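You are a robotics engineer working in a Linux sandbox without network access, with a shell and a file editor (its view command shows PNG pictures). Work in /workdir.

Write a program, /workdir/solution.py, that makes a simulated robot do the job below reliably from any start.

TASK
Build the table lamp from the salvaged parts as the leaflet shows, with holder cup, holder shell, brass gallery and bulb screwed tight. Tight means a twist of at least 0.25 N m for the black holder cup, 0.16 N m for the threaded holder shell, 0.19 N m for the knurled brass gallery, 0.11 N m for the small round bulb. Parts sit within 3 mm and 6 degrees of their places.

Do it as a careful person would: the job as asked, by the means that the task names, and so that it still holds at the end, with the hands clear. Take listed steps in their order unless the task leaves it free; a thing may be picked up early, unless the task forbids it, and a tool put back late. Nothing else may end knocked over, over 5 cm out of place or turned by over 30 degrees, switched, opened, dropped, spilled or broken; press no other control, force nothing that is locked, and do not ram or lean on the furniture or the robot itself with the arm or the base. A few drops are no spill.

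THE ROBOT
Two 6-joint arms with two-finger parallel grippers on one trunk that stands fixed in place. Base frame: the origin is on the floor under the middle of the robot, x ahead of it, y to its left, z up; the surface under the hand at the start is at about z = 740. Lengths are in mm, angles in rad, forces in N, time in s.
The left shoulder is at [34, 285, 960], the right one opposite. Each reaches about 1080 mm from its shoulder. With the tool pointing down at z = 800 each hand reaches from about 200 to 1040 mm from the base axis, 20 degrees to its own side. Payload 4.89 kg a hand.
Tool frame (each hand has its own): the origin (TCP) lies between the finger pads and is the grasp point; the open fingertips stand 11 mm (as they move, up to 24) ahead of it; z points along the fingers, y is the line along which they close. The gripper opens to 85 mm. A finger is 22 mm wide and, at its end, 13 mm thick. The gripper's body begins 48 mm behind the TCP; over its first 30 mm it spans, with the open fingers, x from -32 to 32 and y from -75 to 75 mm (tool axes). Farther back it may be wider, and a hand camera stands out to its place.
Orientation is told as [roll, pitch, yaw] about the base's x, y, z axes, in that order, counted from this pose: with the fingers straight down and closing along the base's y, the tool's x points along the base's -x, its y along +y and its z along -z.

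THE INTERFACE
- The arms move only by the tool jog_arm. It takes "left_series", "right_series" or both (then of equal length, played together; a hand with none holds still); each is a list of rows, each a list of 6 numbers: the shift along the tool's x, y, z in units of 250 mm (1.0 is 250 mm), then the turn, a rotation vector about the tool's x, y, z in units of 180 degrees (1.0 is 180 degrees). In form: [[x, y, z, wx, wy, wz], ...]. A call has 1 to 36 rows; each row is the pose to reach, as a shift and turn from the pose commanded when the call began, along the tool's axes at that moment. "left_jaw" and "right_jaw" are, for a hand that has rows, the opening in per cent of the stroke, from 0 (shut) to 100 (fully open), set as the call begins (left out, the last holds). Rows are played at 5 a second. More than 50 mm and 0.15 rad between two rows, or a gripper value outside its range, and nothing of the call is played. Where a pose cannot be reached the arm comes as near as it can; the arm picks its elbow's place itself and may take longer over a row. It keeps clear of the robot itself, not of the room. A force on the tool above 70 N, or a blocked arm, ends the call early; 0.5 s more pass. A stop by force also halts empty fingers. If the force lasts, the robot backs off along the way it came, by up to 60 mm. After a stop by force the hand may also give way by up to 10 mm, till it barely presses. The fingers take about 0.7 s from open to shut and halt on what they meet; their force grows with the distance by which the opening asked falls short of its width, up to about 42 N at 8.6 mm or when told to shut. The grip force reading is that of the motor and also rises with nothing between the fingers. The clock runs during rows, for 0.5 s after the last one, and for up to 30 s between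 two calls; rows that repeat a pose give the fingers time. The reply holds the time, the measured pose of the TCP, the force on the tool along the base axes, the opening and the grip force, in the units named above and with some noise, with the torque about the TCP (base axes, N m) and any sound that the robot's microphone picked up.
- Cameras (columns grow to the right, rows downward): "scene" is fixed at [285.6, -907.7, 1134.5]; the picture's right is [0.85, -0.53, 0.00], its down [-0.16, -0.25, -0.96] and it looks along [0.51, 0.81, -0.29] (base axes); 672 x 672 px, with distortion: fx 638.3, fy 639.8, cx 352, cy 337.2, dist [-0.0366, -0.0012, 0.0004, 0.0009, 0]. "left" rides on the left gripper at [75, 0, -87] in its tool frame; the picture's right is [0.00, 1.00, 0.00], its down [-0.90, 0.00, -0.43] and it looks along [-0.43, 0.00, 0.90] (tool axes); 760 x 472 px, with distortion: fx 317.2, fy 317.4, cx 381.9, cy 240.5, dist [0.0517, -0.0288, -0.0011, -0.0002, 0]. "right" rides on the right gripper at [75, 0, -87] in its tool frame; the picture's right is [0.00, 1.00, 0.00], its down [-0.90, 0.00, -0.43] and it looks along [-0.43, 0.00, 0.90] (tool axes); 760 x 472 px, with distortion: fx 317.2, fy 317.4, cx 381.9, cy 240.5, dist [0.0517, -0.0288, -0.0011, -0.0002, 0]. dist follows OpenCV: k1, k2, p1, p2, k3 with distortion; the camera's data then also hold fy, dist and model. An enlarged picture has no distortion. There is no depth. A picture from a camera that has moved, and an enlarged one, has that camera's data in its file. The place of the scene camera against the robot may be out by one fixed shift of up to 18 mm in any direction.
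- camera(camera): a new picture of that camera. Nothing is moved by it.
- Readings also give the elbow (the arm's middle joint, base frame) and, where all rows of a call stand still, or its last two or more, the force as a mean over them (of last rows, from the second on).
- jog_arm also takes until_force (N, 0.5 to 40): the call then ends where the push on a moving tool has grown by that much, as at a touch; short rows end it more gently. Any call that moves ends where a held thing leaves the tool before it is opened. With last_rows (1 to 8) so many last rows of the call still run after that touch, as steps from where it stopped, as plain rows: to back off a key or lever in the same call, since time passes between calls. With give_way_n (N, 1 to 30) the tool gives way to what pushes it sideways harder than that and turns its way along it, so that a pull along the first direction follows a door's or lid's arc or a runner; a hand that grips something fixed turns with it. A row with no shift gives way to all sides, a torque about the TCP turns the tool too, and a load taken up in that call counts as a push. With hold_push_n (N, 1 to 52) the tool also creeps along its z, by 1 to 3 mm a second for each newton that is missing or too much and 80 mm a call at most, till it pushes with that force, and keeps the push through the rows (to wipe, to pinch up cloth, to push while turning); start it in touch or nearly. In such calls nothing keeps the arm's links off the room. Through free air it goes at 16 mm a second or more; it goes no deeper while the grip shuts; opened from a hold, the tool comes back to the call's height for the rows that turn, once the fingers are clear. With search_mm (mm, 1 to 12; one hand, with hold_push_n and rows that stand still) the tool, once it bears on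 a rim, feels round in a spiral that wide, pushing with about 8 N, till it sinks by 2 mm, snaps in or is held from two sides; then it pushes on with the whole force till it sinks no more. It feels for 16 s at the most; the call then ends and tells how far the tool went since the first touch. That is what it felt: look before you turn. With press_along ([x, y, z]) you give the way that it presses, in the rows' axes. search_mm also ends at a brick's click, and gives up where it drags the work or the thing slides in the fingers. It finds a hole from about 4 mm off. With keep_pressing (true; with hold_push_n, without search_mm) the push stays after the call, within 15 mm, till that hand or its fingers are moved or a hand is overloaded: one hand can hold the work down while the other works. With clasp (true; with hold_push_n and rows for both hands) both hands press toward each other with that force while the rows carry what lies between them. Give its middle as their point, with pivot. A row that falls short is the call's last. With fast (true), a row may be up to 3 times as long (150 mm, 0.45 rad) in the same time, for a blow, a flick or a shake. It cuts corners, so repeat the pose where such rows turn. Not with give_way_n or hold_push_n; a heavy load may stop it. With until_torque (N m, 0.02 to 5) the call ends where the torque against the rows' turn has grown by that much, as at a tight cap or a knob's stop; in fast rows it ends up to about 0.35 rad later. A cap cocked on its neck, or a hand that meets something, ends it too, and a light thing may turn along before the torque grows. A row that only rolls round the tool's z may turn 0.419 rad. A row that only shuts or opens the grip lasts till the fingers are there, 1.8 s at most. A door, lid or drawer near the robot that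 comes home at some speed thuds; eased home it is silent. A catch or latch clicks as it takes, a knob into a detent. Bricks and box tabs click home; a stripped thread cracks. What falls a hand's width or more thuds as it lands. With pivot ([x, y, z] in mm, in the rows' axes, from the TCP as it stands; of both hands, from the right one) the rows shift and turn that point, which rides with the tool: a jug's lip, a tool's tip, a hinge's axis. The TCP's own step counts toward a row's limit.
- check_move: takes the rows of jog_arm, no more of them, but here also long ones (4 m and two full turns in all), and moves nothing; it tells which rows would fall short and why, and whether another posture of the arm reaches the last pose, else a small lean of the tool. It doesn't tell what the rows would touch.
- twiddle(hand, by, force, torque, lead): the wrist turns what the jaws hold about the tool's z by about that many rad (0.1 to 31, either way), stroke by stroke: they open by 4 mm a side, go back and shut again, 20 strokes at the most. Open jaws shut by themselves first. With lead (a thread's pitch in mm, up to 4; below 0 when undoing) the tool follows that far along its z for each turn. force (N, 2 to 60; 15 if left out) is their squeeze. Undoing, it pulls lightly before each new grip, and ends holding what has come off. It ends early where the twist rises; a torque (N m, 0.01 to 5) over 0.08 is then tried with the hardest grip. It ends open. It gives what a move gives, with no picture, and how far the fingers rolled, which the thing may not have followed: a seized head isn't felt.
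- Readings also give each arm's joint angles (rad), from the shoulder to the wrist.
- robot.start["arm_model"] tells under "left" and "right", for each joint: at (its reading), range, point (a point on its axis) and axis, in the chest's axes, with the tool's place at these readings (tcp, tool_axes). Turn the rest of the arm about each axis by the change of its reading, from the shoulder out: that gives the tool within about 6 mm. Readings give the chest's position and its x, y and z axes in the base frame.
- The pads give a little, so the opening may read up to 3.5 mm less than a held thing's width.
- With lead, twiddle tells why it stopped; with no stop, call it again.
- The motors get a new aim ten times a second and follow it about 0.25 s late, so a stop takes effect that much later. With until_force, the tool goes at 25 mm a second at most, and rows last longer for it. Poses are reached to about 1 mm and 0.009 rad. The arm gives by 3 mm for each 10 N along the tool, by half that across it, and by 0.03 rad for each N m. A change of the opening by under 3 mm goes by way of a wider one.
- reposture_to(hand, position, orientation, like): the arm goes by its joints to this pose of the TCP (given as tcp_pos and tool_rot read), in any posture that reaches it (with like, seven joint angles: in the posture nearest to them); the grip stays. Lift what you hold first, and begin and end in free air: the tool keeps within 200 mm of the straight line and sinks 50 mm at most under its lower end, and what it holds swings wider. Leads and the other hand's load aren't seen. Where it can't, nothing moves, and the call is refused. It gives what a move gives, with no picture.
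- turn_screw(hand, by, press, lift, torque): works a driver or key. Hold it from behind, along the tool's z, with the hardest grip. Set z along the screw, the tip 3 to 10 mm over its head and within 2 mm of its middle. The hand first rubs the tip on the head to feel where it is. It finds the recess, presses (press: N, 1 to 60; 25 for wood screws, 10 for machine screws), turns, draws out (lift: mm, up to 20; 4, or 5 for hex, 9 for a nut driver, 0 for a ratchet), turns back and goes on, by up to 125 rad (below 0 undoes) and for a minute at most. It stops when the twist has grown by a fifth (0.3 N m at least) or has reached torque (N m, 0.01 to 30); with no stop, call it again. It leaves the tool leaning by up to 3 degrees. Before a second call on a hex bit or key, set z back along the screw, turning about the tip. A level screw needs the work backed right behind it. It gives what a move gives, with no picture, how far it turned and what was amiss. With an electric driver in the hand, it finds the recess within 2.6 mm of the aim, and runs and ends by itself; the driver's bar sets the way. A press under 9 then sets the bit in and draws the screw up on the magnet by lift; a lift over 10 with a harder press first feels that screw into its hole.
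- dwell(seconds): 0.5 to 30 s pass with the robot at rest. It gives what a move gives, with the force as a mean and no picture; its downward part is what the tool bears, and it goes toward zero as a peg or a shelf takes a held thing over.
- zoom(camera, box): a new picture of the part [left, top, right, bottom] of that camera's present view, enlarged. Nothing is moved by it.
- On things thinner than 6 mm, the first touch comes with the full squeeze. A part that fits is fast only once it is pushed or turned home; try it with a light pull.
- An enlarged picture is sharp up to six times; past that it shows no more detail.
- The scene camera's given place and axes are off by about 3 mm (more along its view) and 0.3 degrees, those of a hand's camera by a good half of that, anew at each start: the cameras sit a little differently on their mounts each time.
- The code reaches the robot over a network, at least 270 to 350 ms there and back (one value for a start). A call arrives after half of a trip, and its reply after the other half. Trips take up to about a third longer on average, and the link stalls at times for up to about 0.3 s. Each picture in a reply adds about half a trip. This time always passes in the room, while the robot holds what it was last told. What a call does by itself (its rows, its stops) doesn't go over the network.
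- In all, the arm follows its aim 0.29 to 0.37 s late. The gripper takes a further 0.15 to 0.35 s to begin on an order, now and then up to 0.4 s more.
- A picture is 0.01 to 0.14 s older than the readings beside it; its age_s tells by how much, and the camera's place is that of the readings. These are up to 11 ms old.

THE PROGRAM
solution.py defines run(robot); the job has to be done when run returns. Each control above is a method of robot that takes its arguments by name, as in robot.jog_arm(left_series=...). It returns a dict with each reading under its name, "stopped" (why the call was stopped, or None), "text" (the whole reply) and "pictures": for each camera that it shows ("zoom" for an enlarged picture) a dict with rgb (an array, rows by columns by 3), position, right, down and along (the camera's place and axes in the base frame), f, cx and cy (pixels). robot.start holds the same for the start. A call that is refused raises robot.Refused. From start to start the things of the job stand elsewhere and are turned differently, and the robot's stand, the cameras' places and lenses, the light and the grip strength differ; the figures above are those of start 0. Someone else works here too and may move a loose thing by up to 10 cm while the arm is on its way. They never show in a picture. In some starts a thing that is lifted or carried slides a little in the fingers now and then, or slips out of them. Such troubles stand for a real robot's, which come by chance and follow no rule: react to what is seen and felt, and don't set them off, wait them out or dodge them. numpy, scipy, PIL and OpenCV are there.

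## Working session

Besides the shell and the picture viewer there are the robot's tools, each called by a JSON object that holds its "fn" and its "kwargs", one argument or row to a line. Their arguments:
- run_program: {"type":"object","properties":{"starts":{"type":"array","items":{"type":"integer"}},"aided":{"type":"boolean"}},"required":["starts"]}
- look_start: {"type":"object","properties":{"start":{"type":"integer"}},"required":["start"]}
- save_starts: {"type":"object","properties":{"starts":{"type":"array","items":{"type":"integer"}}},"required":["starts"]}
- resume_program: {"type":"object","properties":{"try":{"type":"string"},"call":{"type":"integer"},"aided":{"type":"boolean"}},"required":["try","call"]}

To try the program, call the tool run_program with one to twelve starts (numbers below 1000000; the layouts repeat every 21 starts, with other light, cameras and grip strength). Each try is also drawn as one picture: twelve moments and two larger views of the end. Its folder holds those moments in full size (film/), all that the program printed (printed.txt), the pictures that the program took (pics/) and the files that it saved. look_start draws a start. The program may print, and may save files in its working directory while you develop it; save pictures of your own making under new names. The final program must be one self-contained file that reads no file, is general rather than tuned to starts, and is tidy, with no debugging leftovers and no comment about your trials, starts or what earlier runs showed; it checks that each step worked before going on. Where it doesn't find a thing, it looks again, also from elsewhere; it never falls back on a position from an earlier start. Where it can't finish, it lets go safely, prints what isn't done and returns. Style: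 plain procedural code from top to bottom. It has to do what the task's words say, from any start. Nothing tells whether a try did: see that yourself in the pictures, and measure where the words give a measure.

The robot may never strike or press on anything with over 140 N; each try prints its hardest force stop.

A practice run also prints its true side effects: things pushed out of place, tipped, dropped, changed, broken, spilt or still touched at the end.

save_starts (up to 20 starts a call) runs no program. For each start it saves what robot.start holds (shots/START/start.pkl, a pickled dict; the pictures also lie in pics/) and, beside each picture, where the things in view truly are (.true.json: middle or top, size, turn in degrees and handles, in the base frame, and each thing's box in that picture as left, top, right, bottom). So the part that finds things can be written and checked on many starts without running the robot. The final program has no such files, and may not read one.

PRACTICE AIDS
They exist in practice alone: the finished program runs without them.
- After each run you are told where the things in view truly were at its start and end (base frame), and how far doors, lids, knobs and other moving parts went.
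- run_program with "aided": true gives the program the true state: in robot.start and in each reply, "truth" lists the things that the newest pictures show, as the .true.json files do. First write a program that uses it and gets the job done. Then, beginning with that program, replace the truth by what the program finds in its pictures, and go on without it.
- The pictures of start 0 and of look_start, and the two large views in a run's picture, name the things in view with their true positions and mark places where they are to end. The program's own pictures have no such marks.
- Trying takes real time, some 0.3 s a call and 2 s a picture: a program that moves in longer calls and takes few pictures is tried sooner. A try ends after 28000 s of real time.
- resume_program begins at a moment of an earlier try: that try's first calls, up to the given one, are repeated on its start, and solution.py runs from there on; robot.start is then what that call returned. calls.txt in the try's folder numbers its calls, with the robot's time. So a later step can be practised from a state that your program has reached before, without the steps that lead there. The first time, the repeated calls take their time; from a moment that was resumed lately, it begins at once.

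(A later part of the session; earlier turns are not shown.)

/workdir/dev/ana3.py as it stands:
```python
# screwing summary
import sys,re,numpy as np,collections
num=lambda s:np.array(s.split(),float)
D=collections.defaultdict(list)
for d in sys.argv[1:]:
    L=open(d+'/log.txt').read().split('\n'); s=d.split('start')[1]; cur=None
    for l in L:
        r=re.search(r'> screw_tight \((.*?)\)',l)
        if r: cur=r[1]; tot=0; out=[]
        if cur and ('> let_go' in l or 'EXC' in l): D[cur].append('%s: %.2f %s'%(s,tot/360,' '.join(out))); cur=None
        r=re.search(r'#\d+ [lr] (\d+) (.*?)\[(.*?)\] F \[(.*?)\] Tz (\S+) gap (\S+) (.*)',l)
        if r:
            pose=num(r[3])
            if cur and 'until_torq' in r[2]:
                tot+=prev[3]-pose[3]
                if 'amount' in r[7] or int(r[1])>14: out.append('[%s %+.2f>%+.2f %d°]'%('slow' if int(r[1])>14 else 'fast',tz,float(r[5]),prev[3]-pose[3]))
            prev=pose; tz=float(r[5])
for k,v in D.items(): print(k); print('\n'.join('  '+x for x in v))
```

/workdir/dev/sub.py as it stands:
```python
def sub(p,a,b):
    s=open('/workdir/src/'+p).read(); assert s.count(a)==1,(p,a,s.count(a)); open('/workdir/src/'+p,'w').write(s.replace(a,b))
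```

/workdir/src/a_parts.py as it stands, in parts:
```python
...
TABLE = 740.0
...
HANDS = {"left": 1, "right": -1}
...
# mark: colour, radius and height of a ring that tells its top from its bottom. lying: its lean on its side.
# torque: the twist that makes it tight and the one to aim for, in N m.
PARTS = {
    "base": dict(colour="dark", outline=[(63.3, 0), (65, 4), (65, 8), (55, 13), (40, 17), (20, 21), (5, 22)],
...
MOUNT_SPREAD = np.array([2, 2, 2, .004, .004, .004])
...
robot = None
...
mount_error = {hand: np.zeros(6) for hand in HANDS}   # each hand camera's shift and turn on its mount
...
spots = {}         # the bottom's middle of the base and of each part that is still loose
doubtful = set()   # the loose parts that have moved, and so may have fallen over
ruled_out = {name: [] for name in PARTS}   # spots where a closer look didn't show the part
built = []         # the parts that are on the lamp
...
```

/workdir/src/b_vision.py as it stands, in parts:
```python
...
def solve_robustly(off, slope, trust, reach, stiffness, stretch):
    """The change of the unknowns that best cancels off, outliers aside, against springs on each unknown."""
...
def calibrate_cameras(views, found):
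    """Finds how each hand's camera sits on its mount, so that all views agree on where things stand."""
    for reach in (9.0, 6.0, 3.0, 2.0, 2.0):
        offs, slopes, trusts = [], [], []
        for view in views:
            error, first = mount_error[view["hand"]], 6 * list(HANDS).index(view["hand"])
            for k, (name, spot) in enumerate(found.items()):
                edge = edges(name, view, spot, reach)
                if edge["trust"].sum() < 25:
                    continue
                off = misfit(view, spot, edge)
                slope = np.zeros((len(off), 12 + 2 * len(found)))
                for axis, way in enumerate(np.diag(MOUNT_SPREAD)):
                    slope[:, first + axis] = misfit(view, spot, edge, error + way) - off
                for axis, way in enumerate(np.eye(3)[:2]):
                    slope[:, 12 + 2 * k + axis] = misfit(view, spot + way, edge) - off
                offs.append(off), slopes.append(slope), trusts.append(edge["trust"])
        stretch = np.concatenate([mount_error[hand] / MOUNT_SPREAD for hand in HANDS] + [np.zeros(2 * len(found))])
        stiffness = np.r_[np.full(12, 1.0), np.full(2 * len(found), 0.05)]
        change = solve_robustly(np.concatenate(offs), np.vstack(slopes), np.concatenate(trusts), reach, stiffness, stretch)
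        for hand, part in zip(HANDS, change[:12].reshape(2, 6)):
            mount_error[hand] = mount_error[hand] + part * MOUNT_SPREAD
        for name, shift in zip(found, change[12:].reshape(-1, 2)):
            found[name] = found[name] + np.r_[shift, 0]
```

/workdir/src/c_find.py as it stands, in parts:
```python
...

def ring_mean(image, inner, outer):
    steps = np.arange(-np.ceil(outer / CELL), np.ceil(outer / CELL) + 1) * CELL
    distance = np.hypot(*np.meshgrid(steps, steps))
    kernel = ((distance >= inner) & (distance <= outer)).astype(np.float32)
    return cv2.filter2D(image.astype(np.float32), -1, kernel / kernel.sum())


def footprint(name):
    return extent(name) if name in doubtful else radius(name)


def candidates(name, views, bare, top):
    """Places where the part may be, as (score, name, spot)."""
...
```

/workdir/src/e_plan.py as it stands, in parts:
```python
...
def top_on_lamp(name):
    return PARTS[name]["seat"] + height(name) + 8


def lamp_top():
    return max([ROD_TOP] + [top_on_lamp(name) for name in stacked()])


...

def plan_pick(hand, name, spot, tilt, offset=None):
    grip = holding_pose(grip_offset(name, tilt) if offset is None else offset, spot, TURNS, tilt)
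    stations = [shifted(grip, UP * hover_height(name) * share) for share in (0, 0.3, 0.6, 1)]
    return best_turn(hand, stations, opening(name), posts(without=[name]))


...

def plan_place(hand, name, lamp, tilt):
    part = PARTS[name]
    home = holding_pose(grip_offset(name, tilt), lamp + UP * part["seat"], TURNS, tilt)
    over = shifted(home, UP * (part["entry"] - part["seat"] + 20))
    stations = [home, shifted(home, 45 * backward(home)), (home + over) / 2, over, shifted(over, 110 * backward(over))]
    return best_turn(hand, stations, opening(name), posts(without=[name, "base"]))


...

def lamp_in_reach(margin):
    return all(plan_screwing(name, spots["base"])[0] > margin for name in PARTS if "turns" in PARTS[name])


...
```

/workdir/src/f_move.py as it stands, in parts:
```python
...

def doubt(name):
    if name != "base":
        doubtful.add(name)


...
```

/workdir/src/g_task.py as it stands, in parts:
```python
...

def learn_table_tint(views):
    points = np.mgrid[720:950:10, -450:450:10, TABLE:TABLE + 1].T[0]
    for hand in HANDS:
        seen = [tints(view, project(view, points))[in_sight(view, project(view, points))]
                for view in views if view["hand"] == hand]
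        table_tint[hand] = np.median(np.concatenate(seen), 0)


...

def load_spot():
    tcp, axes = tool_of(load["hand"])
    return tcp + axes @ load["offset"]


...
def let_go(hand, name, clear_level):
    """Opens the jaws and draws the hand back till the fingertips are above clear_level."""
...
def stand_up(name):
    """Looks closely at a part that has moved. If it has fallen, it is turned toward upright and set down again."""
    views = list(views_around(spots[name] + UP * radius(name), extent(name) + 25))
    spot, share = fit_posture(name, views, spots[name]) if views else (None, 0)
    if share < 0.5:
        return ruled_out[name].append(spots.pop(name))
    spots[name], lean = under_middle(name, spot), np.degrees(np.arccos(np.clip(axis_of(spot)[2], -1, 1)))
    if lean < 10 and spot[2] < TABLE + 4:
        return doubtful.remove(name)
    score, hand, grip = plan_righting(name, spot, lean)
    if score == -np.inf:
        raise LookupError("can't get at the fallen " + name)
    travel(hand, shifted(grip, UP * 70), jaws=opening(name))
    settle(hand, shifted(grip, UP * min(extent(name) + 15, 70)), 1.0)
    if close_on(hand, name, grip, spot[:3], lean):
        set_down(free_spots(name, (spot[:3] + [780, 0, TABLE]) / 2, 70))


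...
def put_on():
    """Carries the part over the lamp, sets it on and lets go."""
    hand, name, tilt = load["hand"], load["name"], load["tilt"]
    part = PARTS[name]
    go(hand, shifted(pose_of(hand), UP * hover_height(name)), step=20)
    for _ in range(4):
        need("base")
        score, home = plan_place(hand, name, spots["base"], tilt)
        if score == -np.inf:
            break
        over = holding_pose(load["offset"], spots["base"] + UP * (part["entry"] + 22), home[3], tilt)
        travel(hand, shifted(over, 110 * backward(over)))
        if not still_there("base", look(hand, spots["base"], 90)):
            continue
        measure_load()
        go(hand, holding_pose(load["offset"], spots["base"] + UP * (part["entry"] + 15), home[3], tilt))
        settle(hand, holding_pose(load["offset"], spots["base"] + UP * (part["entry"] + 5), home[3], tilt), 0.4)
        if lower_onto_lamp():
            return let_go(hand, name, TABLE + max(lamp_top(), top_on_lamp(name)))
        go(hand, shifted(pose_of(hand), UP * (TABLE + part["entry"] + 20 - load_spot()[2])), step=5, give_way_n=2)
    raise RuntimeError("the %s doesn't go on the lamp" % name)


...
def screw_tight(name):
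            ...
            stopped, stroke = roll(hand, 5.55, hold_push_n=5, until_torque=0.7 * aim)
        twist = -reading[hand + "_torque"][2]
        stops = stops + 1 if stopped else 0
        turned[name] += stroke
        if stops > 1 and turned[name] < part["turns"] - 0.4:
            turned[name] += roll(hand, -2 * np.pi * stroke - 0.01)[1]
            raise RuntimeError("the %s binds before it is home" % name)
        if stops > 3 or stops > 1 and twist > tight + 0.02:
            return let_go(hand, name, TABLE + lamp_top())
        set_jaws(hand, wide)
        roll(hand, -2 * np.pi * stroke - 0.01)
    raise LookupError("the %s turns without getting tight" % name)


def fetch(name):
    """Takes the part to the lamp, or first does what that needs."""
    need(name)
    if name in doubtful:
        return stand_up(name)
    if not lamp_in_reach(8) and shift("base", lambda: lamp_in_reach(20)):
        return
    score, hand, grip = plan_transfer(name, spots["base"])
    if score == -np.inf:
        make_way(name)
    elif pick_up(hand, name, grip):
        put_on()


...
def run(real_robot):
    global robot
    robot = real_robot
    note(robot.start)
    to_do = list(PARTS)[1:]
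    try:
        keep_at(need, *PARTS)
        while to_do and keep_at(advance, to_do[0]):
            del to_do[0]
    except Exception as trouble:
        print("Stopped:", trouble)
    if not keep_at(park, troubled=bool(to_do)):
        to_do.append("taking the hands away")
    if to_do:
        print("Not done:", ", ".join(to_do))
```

View /workdir/runs/020_start142/film.png

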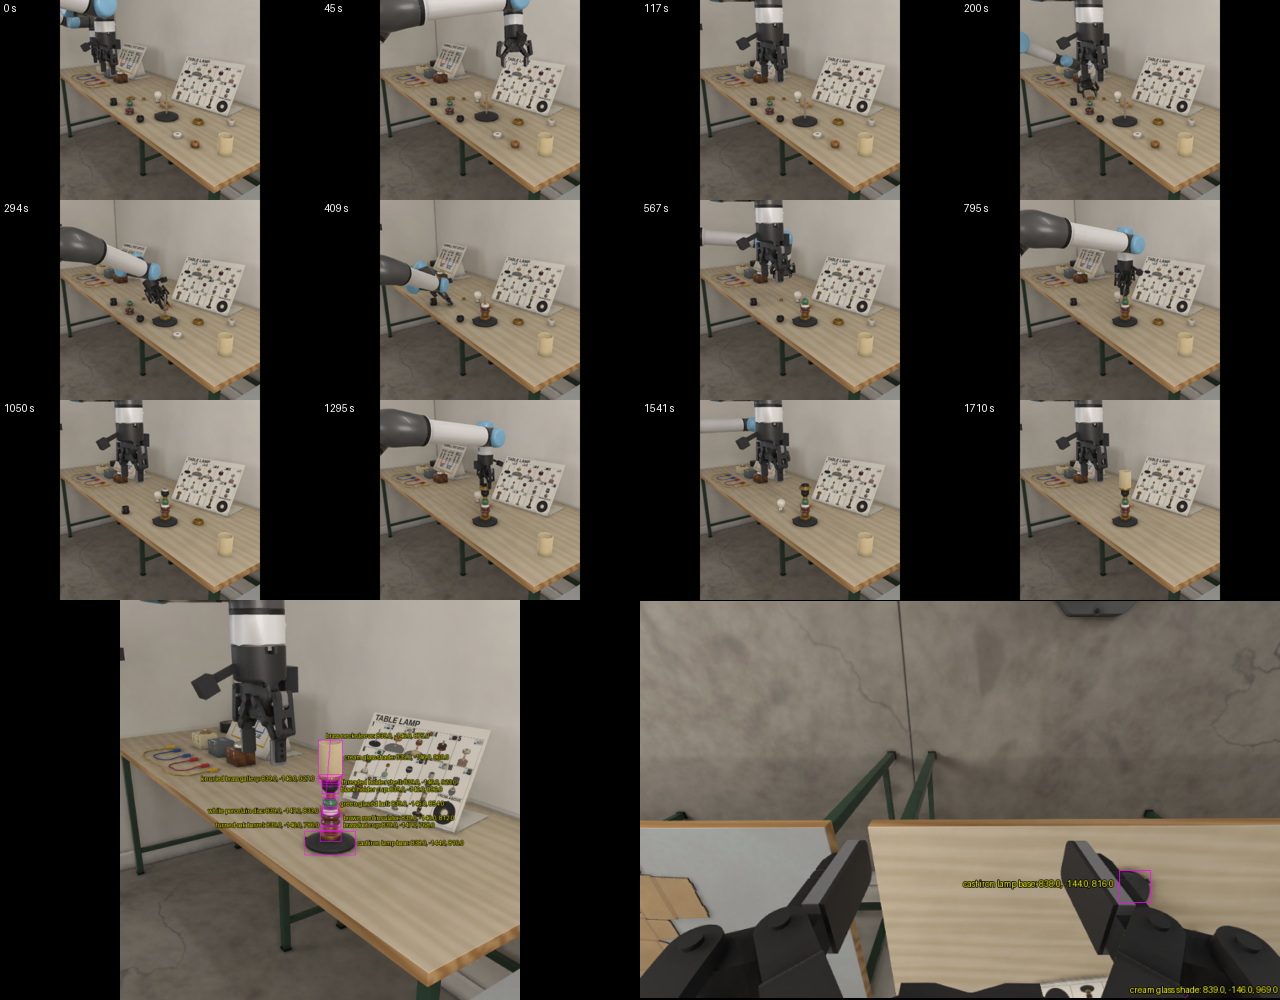

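```bash
cd /workdir && for s in 140 142 143 144; do echo == $s; awk '/DROP/{d=NR} /EXC RuntimeError\(.the .* slipped/{ if (NR-d>9) print NR }' runs/020_start$s/log.txt | while read n; do sed -n "$((n-6)),${n}p" runs/020_start$s/log.txt | cut -c1-170; done; done; python3 dev/ana5.py runs/020_* | cut -c1-200 | head -60
```

```text
== 140
1279.0         #609 r 1 right_jaw=0.0 [ 716.1 -146.4  761.2  110.    -0.3] F [-0.4  0.8  0.2] Tz 0.01 gap 57.7  
1279.0    < close_on True
1279.0   < pick_up True
1279.0   > put_on ()  {hand right, name gallery, tilt 0.00, offset [-0.1  0.  21.2]}
1281.6        #610 r 5  [ 716.  -145.8  858.1  110.    -0.2] F [-0.1  0.2 -0.3] Tz 0.0 gap 0.2 ng left the tool; the commanded pose is now the measured one 
1281.6          T gallery [ 718. -145.  740.] tilt 0 yaw -41.0 
1281.6    EXC RuntimeError('the gallery slipped out of the fingers') 
== 142
 102.3         #35 r 2  [ 879.9 -103.8  884.2 -130.1   34.7] F [  1.7  -0.4 -13.4] Tz 0.04 gap 9.7  
 102.3           T base [ 883.3 -100.6  740. ] tilt 0 yaw 39.0  inhand [-34.7  -1.7  58.9]
 104.2         #36 r 4  [ 836.9 -143.2  929.8 -130.1   35.2] F [  0.9   0.7 -16. ] Tz -0.02 gap 9.7  
 104.2           T base [ 843.3 -134.6  758. ] tilt 5 yaw 39.0 
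 105.2         #37 r 20 until_force=6 [ 836.9 -144.3  932.7 -130.    35.5] F [ 0.4 -0.8  0. ] Tz 0.0 gap 0.0 ng left the tool; the commanded pose is now the measured one 
 105.2           T base [ 838.3 -146.6  740. ] tilt 0 yaw 39.0 
 105.2     EXC RuntimeError('the base slipped out of the fingers') 
== 143
1586.1         #747 r 1 right_jaw=0.0 [ 868.7 -341.8  809.1  159.9   -0. ] F [ 0.2 -0.4 -0.4] Tz 0.01 gap 58.2  
1586.1    < close_on True
1586.1   < pick_up True
1586.1   > put_on ()  {hand right, name shade, tilt 0.00, offset [ 0.5  0.  69.1]}
1588.5        #748 r 4  [ 868.5 -341.6  874.3  159.9    0.1] F [-0.6  0.3  0. ] Tz 0.0 gap 0.1 ng left the tool; the commanded pose is now the measured one 
1588.5          T shade [ 865. -354.  740.] tilt 0 yaw -5.0 
1588.5    EXC RuntimeError('the shade slipped out of the fingers') 
== 144
 996.6         #445 r 1  [ 739.4 -509.7  777.5  140.    -0. ] F [0.  0.  0.1] Tz -0.02 gap 48.8  
 999.0         #446 r 1 right_jaw=0.0 [ 739.4 -509.9  777.7  140.    -0. ] F [-0.5  0.4  1.7] Tz 0.0 gap 29.9  
 999.0    < close_on True
 999.0   < pick_up True
 999.0   > put_on ()  {hand right, name insert, tilt 0.00, offset [ 0.3 -0.  37.7]}
1001.3        #447 r 5  [ 740.2 -510.3  864.5  140.    -0.3] F [0.4 0.4 0. ] Tz 0.02 gap 0.2 ng left the tool; the commanded pose is now the measured one 
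1001.3    EXC RuntimeError('the insert slipped out of the fingers') 
138 maxF [(2.0, '337.4', 'survey', 'foot cup'), (2.0, '336.1', 'survey', 'foot cup')] searches 0
    132.4 EXC RuntimeError('the foot cup slipped out of the fingers') | 161.4 < seen_on_lamp False | 161.4 survey(0) | 222.6 survey(-50) | 304.8 survey(40) | 386.0 EXC LookupError("can't find the foot
139 maxF [(9.0, '664.4', 'lower_onto_lamp', 'holder cup'), (7.0, '869.2', 'still_there', 'shell')] searches 1
    157.2 EXC RuntimeError('the barrel slipped out of the fingers') | 178.1 < seen_on_lamp False | 178.1 survey(0) | 242.2 stand_up(barrel) | 351.6 EXC RuntimeError('the reel slipped out of the finger
140 maxF [(8.0, '1670.6', 'lower_onto_lamp', 'shade'), (7.0, '1689.4', 'lower_onto_lamp', 'shade')] searches 4
    165.1 MOVED holder cup [ 633. -108.] in measure_load/barrel | 166.8 EXC RuntimeError('the barrel slipped out of the fingers') | 186.7 < seen_on_lamp False | 186.7 survey(0) | 246.0 stand_up(barrel
141 maxF [(6.0, '868.0', 'still_there', 'holder cup'), (5.0, '923.3', 'still_there', 'holder cup')] searches 2
    170.1 EXC RuntimeError('the barrel slipped out of the fingers') | 192.9 < seen_on_lamp False | 192.9 survey(0) | 252.5 stand_up(barrel) | 399.6 EXC RuntimeError('the disc slipped out of the finger
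142 maxF [(16.0, '104.2', 'set_down', 'base'), (14.0, '102.3', 'set_down', 'base')] searches 4
    58.1 shift(base, <funct) | 105.2 EXC RuntimeError('the base slipped out of the fingers') | 110.1 survey(0) | 454.8 EXC RuntimeError('the sleeve slipped out of the fingers') | 487.4 < seen_on_lamp 
143 maxF [(7.0, '1305.7', 'still_there', 'shell'), (7.0, '1272.9', 'still_there', 'shell')] searches 5
    114.6 EXC RuntimeError('the foot cup slipped out of the fingers') | 135.3 < seen_on_lamp False | 135.3 survey(0) | 197.9 stand_up(foot cup) | 429.5 EXC RuntimeError('the disc slipped out of the fi
144 maxF [(7.0, '903.3', 'still_there', 'holder cup'), (6.0, '937.3', 'still_there', 'holder cup')] searches 5
    109.8 EXC RuntimeError('the foot cup slipped out of the fingers') | 132.6 < seen_on_lamp False | 132.6 survey(0) | 195.4 stand_up(foot cup) | 318.2 EXC RuntimeError('the barrel slipped out of the 
145 maxF [(7.0, '710.6', 'still_there', 'holder cup'), (7.0, '1273.6', 'lower_onto_lamp', 'shade')] searches 2
    144.8 EXC RuntimeError('the barrel slipped out of the fingers') | 168.4 < seen_on_lamp False | 168.4 survey(0) | 228.8 stand_up(barrel) | 518.7 EXC RuntimeError('the holder cup slipped out of the 
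```

```bash
cd /workdir && grep -il crack runs/*/log.txt; python3 - <<'E'
import re,glob,collections
D=collections.defaultdict(list)
for f in sorted(glob.glob('runs/018_*/log.txt')+glob.glob('runs/020_*/log.txt')):
    cur=None
    for l in open(f):
        m=re.search(r'> seen_on_lamp \((.*?)\)',l)
        if m: cur=(m.group(1),[]); continue
        if cur:
            m=re.search(r'fit (.*?) \[.*?\] moved \[(.*?)\] share ([\d.]+)',l)
            if m and m.group(1)==cur[0]: cur[1].append((float(m.group(3)),float(m.group(2).split()[2])))
            m=re.search(r'< seen_on_lamp (\w+)',l)
            if m: D[cur[0],m.group(1)].append((cur[1],f[5:17])); cur=None
for k in sorted(D):
    v=D[k]
    if k[1]=='True':
        print(k,len(v),'views',collections.Counter(len(x[0]) for x in v).most_common(),'lowest',sorted((x[0][-1][0]) for x in v)[:4],'dz',min(x[0][-1][1] for x in v),max(x[0][-1][1] for x in v))
    else: print(k,len(v),'highest',sorted((max(x[0]),x[1]) for x in v if x[0])[-3:])
E
python3 dev/ana3.py runs/020_* | cut -c1-220
```

```text
('ball', 'False') 1 highest [((0.0, 0.7), '020_start143')]
('ball', 'True') 19 views [(1, 19)] lowest [0.88, 0.89, 0.89, 0.89] dz -1.2 0.6
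('barrel', 'False') 5 highest [((0.0, 0.0), '020_start141'), ((0.0, 0.0), '020_start144'), ((0.0, 0.0), '020_start145')]
('barrel', 'True') 19 views [(1, 18), (2, 1)] lowest [0.54, 0.66, 0.69, 0.69] dz -2.6 1.2
('bulb', 'False') 2 highest [((0.12, 6.8), '020_start139'), ((0.14, -6.5), '020_start142')]
('bulb', 'True') 18 views [(1, 18)] lowest [0.36, 0.58, 0.63, 0.68] dz -2.6 -0.7
('disc', 'False') 3 highest [((0.26, -6.5), '020_start141'), ((0.3, -6.2), '020_start144'), ((0.3, -5.9), '020_start143')]
('disc', 'True') 19 views [(1, 19)] lowest [0.78, 0.8, 0.81, 0.86] dz -1.6 1.6
('foot cup', 'False') 3 highest [((0.0, 0.0), '020_start138'), ((0.0, 0.0), '020_start143'), ((0.0, 0.0), '020_start144')]
('foot cup', 'True') 19 views [(1, 19)] lowest [0.66, 0.8, 0.81, 0.82] dz -1.8 1.5
('gallery', 'False') 3 highest [((0.0, 0.0), '020_start140'), ((0.0, 0.0), '020_start140'), ((0.04, 6.3), '018_start131')]
('gallery', 'True') 18 views [(1, 18)] lowest [0.93, 0.96, 0.97, 0.97] dz -1.8 0.4
('holder cup', 'False') 3 highest [((0.07, 3.1), '020_start142'), ((0.09, 4.9), '020_start145'), ((0.14, 5.8), '020_start140')]
('holder cup', 'True') 19 views [(1, 19)] lowest [0.93, 0.93, 0.94, 0.94] dz -1.3 0.1
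('insert', 'False') 2 highest [((0.07, 6.9), '020_start144'), ((0.09, -3.1), '020_start144')]
('insert', 'True') 19 views [(1, 19)] lowest [0.34, 0.37, 0.46, 0.51] dz -1.0 0.8
('reel', 'False') 1 highest [((0.03, 8.7), '020_start139')]
('reel', 'True') 19 views [(1, 19)] lowest [0.6, 0.66, 0.69, 0.76] dz -1.3 1.9
('shade', 'False') 1 highest [((0.15, -5.1), '020_start143')]
('shade', 'True') 18 views [(1, 18)] lowest [0.59, 0.78, 0.79, 0.92] dz -1.4 0.6
('shell', 'False') 12 highest [((0.37, -15.4), '020_start141'), ((0.37, -13.9), '020_start145'), ((0.43, -14.9), '020_start140')]
('shell', 'True') 18 views [(1, 18)] lowest [0.56, 0.63, 0.63, 0.64] dz -1.0 0.3
('sleeve', 'False') 2 highest [((0.06, 6.3), '020_start141'), ((0.07, 3.0), '020_start142')]
('sleeve', 'True') 19 views [(1, 19)] lowest [0.54, 0.83, 0.83, 0.84] dz -1.0 1.3
holder cup
  139: 4.08 [fast +0.00>-0.22 184°] [slow -0.01>-0.34 12°]
  140: 4.13 [fast +0.03>-0.20 185°] [slow -0.04>-0.23 24°] [slow -0.03>-0.34 3°]
  141: 4.07 [fast -0.03>-0.07 187°] [slow -0.06>-0.32 8°]
  142: 4.12 [fast +0.02>-0.14 186°] [slow -0.02>-0.28 23°]
  143: 4.12 [fast +0.00>-0.21 189°] [slow +0.06>-0.39 23°]
  144: 4.10 [fast -0.01>-0.21 186°] [slow +0.03>-0.39 19°]
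  145: 4.07 [fast +0.01>-0.24 182°] [slow -0.02>-0.29 11°]
shell
  139: 3.00 [fast +0.01>-0.20 119°] [slow +0.00>-0.28 7°]
  140: 3.00 [fast +0.01>-0.17 117°] [slow +0.00>-0.24 10°]
  142: 3.00 [fast +0.05>-0.20 118°] [slow +0.01>-0.33 6°]
  143: 2.99 [fast +0.04>-0.27 120°] [slow +0.00>-0.26 1°]
  144: 3.01 [fast +0.03>-0.18 123°] [slow +0.00>-0.26 7°]
  145: 3.00 [fast -0.01>-0.19 117°] [slow +0.01>-0.23 8°]
gallery
  139: 2.50 [fast +0.01>-0.24 256°] [slow +0.01>-0.29 7°]
  140: 2.53 [fast +0.00>-0.09 256°] [slow +0.01>-0.16 15°] [slow +0.01>-0.27 3°]
  142: 2.53 [fast +0.02>-0.12 261°] [slow -0.02>-0.26 14°]
  143: 2.52 [fast +0.00>-0.14 255°] [slow +0.00>-0.28 15°]
  144: 2.51 [fast -0.05>-0.24 255°] [slow +0.01>-0.31 13°]
  145: 2.51 [fast +0.03>-0.13 255°] [slow -0.02>-0.27 11°]
bulb
  139: 2.00 [fast -0.04>-0.13 76°] [slow -0.01>-0.19 7°]
  140: 2.00 [fast +0.00>-0.12 76°] [slow -0.04>-0.19 9°]
  142: 2.01 [fast +0.02>-0.13 79°] [slow +0.01>-0.17 7°]
  143: 2.02 [fast -0.01>-0.05 78°] [slow -0.03>-0.19 13°]
  144: 2.02 [fast +0.04>-0.06 78°] [slow -0.01>-0.16 12°]
  145: 2.00 [fast +0.01>-0.16 76°] [slow +0.02>-0.18 8°]
```

```bash
cd /workdir && cp -r src src_v4 && awk 'length>120{print FILENAME":"FNR": "length": "$0}' src/*.py; python3 - <<'E'
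import ast,re
s=''.join(open('/workdir/src/'+f).read() for f in 'a_parts.py b_vision.py c_find.py d_kin.py e_plan.py f_move.py g_task.py'.split())
t=ast.parse(s)
print([n.name for n in t.body if isinstance(n,ast.FunctionDef) and not ast.get_docstring(n)])
names=[n.name for n in t.body if isinstance(n,ast.FunctionDef)]+[x.id for n in t.body if isinstance(n,ast.Assign) for tg in n.targets for x in ast.walk(tg) if isinstance(x,ast.Name)]
print('unused',[n for n in names if len(re.findall(r'\b'+n+r'\b',s))<2])
E
```

```text
src/b_vision.py:240: 123:         change = solve_robustly(np.concatenate(offs), np.vstack(slopes), np.concatenate(trusts), reach, stiffness, stretch)
src/c_find.py:77: 121:     for score, name, spot in sorted((c for name in names for c in candidates(name, views, *table)), key=lambda c: -c[0]):
src/d_kin.py:40: 122:     points = [knuckle + 50 * link, knuckle - 15 * link] + [knuckle + (joint - knuckle) * way for way in (.3, .6, .9, 1.1)]
src/f_move.py:146: 123:         picture = robot.zoom(camera=hand, box=np.r_[middle - half, middle + half].astype(int).tolist())["pictures"]["zoom"]
['arc', 'radius', 'height', 'sample', 'colours', 'in_sight', 'ramp', 'axis_of', 'ring_mean', 'footprint', 'shoulder', 'shifted', 'opening', 'top_on_lamp', 'lamp_top', 'plan_pick', 'plan_place', 'lamp_in_reach', 'pose_of', 'gap_of', 'doubt', 'set_jaws', 'parking', 'learn_table_tint', 'check_lamp', 'load_spot', 'park', 'run']
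unused ['run']
```

```bash
cd /workdir && python3 - <<'E'
exec(open('dev/sub.py').read())
sub('b_vision.py','''        stretch = np.concatenate([mount_error[hand] / MOUNT_SPREAD for hand in HANDS] + [np.zeros(2 * len(found))])
        stiffness = np.r_[np.full(12, 1.0), np.full(2 * len(found), 0.05)]
        change = solve_robustly(np.concatenate(offs), np.vstack(slopes), np.concatenate(trusts), reach, stiffness, stretch)
''','''        if not offs:
            return
        stretch = np.concatenate([mount_error[hand] / MOUNT_SPREAD for hand in HANDS] + [np.zeros(2 * len(found))])
        stiffness = np.r_[np.full(12, 1.0), np.full(2 * len(found), 0.05)]
        change = solve_robustly(np.hstack(offs), np.vstack(slopes), np.hstack(trusts), reach, stiffness, stretch)
''')
sub('b_vision.py','''                offs.append(off), slopes.append(slope), trusts.append(edge["trust"])
''','''                offs.append(off)
                slopes.append(slope)
                trusts.append(edge["trust"])
''')
sub('c_find.py','''    for score, name, spot in sorted((c for name in names for c in candidates(name, views, *table)), key=lambda c: -c[0]):
''','''    guesses = [guess for name in names for guess in candidates(name, views, *table)]
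    for score, name, spot in sorted(guesses, key=lambda guess: -guess[0]):
''')
sub('c_find.py','''def ring_mean(image, inner, outer):
''','''def ring_mean(image, inner, outer):
    """For each grid cell, the image's mean over a ring (mm) around it."""
''')
sub('c_find.py','''def footprint(name):
''','''def footprint(name):
    """The radius that the part takes up on the table, allowing for one that may have fallen over."""
''')
sub('d_kin.py','''    points = [knuckle + 50 * link, knuckle - 15 * link] + [knuckle + (joint - knuckle) * way for way in (.3, .6, .9, 1.1)]
''','''    points = [knuckle + 50 * link, knuckle - 15 * link]
    points += [knuckle + (joint - knuckle) * way for way in (0.3, 0.6, 0.9, 1.1)]
''')
sub('f_move.py','''        picture = robot.zoom(camera=hand, box=np.r_[middle - half, middle + half].astype(int).tolist())["pictures"]["zoom"]
''','''        box = np.r_[middle - half, middle + half].astype(int).tolist()
        picture = robot.zoom(camera=hand, box=box)["pictures"]["zoom"]
''')
sub('f_move.py','''def doubt(name):
''','''def doubt(name):
    """Notes that a part may have fallen over. The base is too low and heavy for that."""
''')
sub('e_plan.py','''def plan_pick(hand, name, spot, tilt, offset=None):
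''','''def plan_pick(hand, name, spot, tilt, offset=None):
    """Score and pose for gripping or setting down the thing at a spot on the table."""
''')
sub('e_plan.py','''def plan_place(hand, name, lamp, tilt):
''','''def plan_place(hand, name, lamp, tilt):
    """Score and final pose for setting the part on a lamp standing there."""
''')
sub('e_plan.py','''def lamp_in_reach(margin):
''','''def lamp_in_reach(margin):
    """Tells whether all threaded parts can be turned where the lamp stands."""
''')
sub('g_task.py','''def learn_table_tint(views):
''','''def learn_table_tint(views):
    """Takes the table's colour in each hand camera, against which all colours are judged."""
''')
sub('g_task.py','''def load_spot():
''','''def load_spot():
    """Where the carried thing's bottom is."""
''')
sub('g_task.py','''    if share < 0.5:
        return ruled_out[name].append(spots.pop(name))
''','''    if share < 0.5:
        ruled_out[name].append(spots.pop(name))
        return
''')
sub('g_task.py','''        return doubtful.remove(name)
''','''        doubtful.remove(name)
        return
''')
sub('g_task.py','''            return let_go(hand, name, TABLE + max(lamp_top(), top_on_lamp(name)))
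''','''            let_go(hand, name, TABLE + max(lamp_top(), top_on_lamp(name)))
            return
''')
sub('g_task.py','''            return let_go(hand, name, TABLE + lamp_top())
''','''            print("The %s is screwed home; the twist reads %.2f N m." % (name, twist))
            let_go(hand, name, TABLE + lamp_top())
            return
''')
sub('g_task.py','''    if name in doubtful:
        return stand_up(name)
    if not lamp_in_reach(8)''','''    if name in doubtful:
        stand_up(name)
        return
    if not lamp_in_reach(8)''')
sub('g_task.py','''    if to_do:
        print("Not done:", ", ".join(to_do))''','''    print("Not done: " + ", ".join(to_do) if to_do else "The lamp is built.")''')
sub('a_parts.py','''# torque: the twist that makes it tight and the one to aim for, in N m.
''','''# torque: the twist that makes it tight and the one to aim for, in N m.
''')
E
./build.sh; awk 'length>120' solution.py; grep -nE "truth|debug|start [0-9]|trial|pickle|open\(" solution.py; tail -32 solution.py
```

```text
1221 solution.py
    return True


def keep_at(step, *arguments, troubled=False):
    """Repeats a step till it tells that it is done, making things safe after each trouble."""
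    for _ in range(24):
        try:
            if troubled:
                make_safe()
            troubled = False
            if step(*arguments):
                return True
        except (RuntimeError, robot.Refused) as trouble:
            print("Trying again:", trouble)
            troubled = True
    return False


def run(real_robot):
    global robot
    robot = real_robot
    note(robot.start)
    to_do = list(PARTS)[1:]
    try:
        keep_at(need, *PARTS)
        while to_do and keep_at(advance, to_do[0]):
            del to_do[0]
    except Exception as trouble:
        print("Stopped:", trouble)
    if not keep_at(park, troubled=bool(to_do)):
        to_do.append("taking the hands away")
    print("Not done: " + ", ".join(to_do) if to_do else "The lamp is built.")
```

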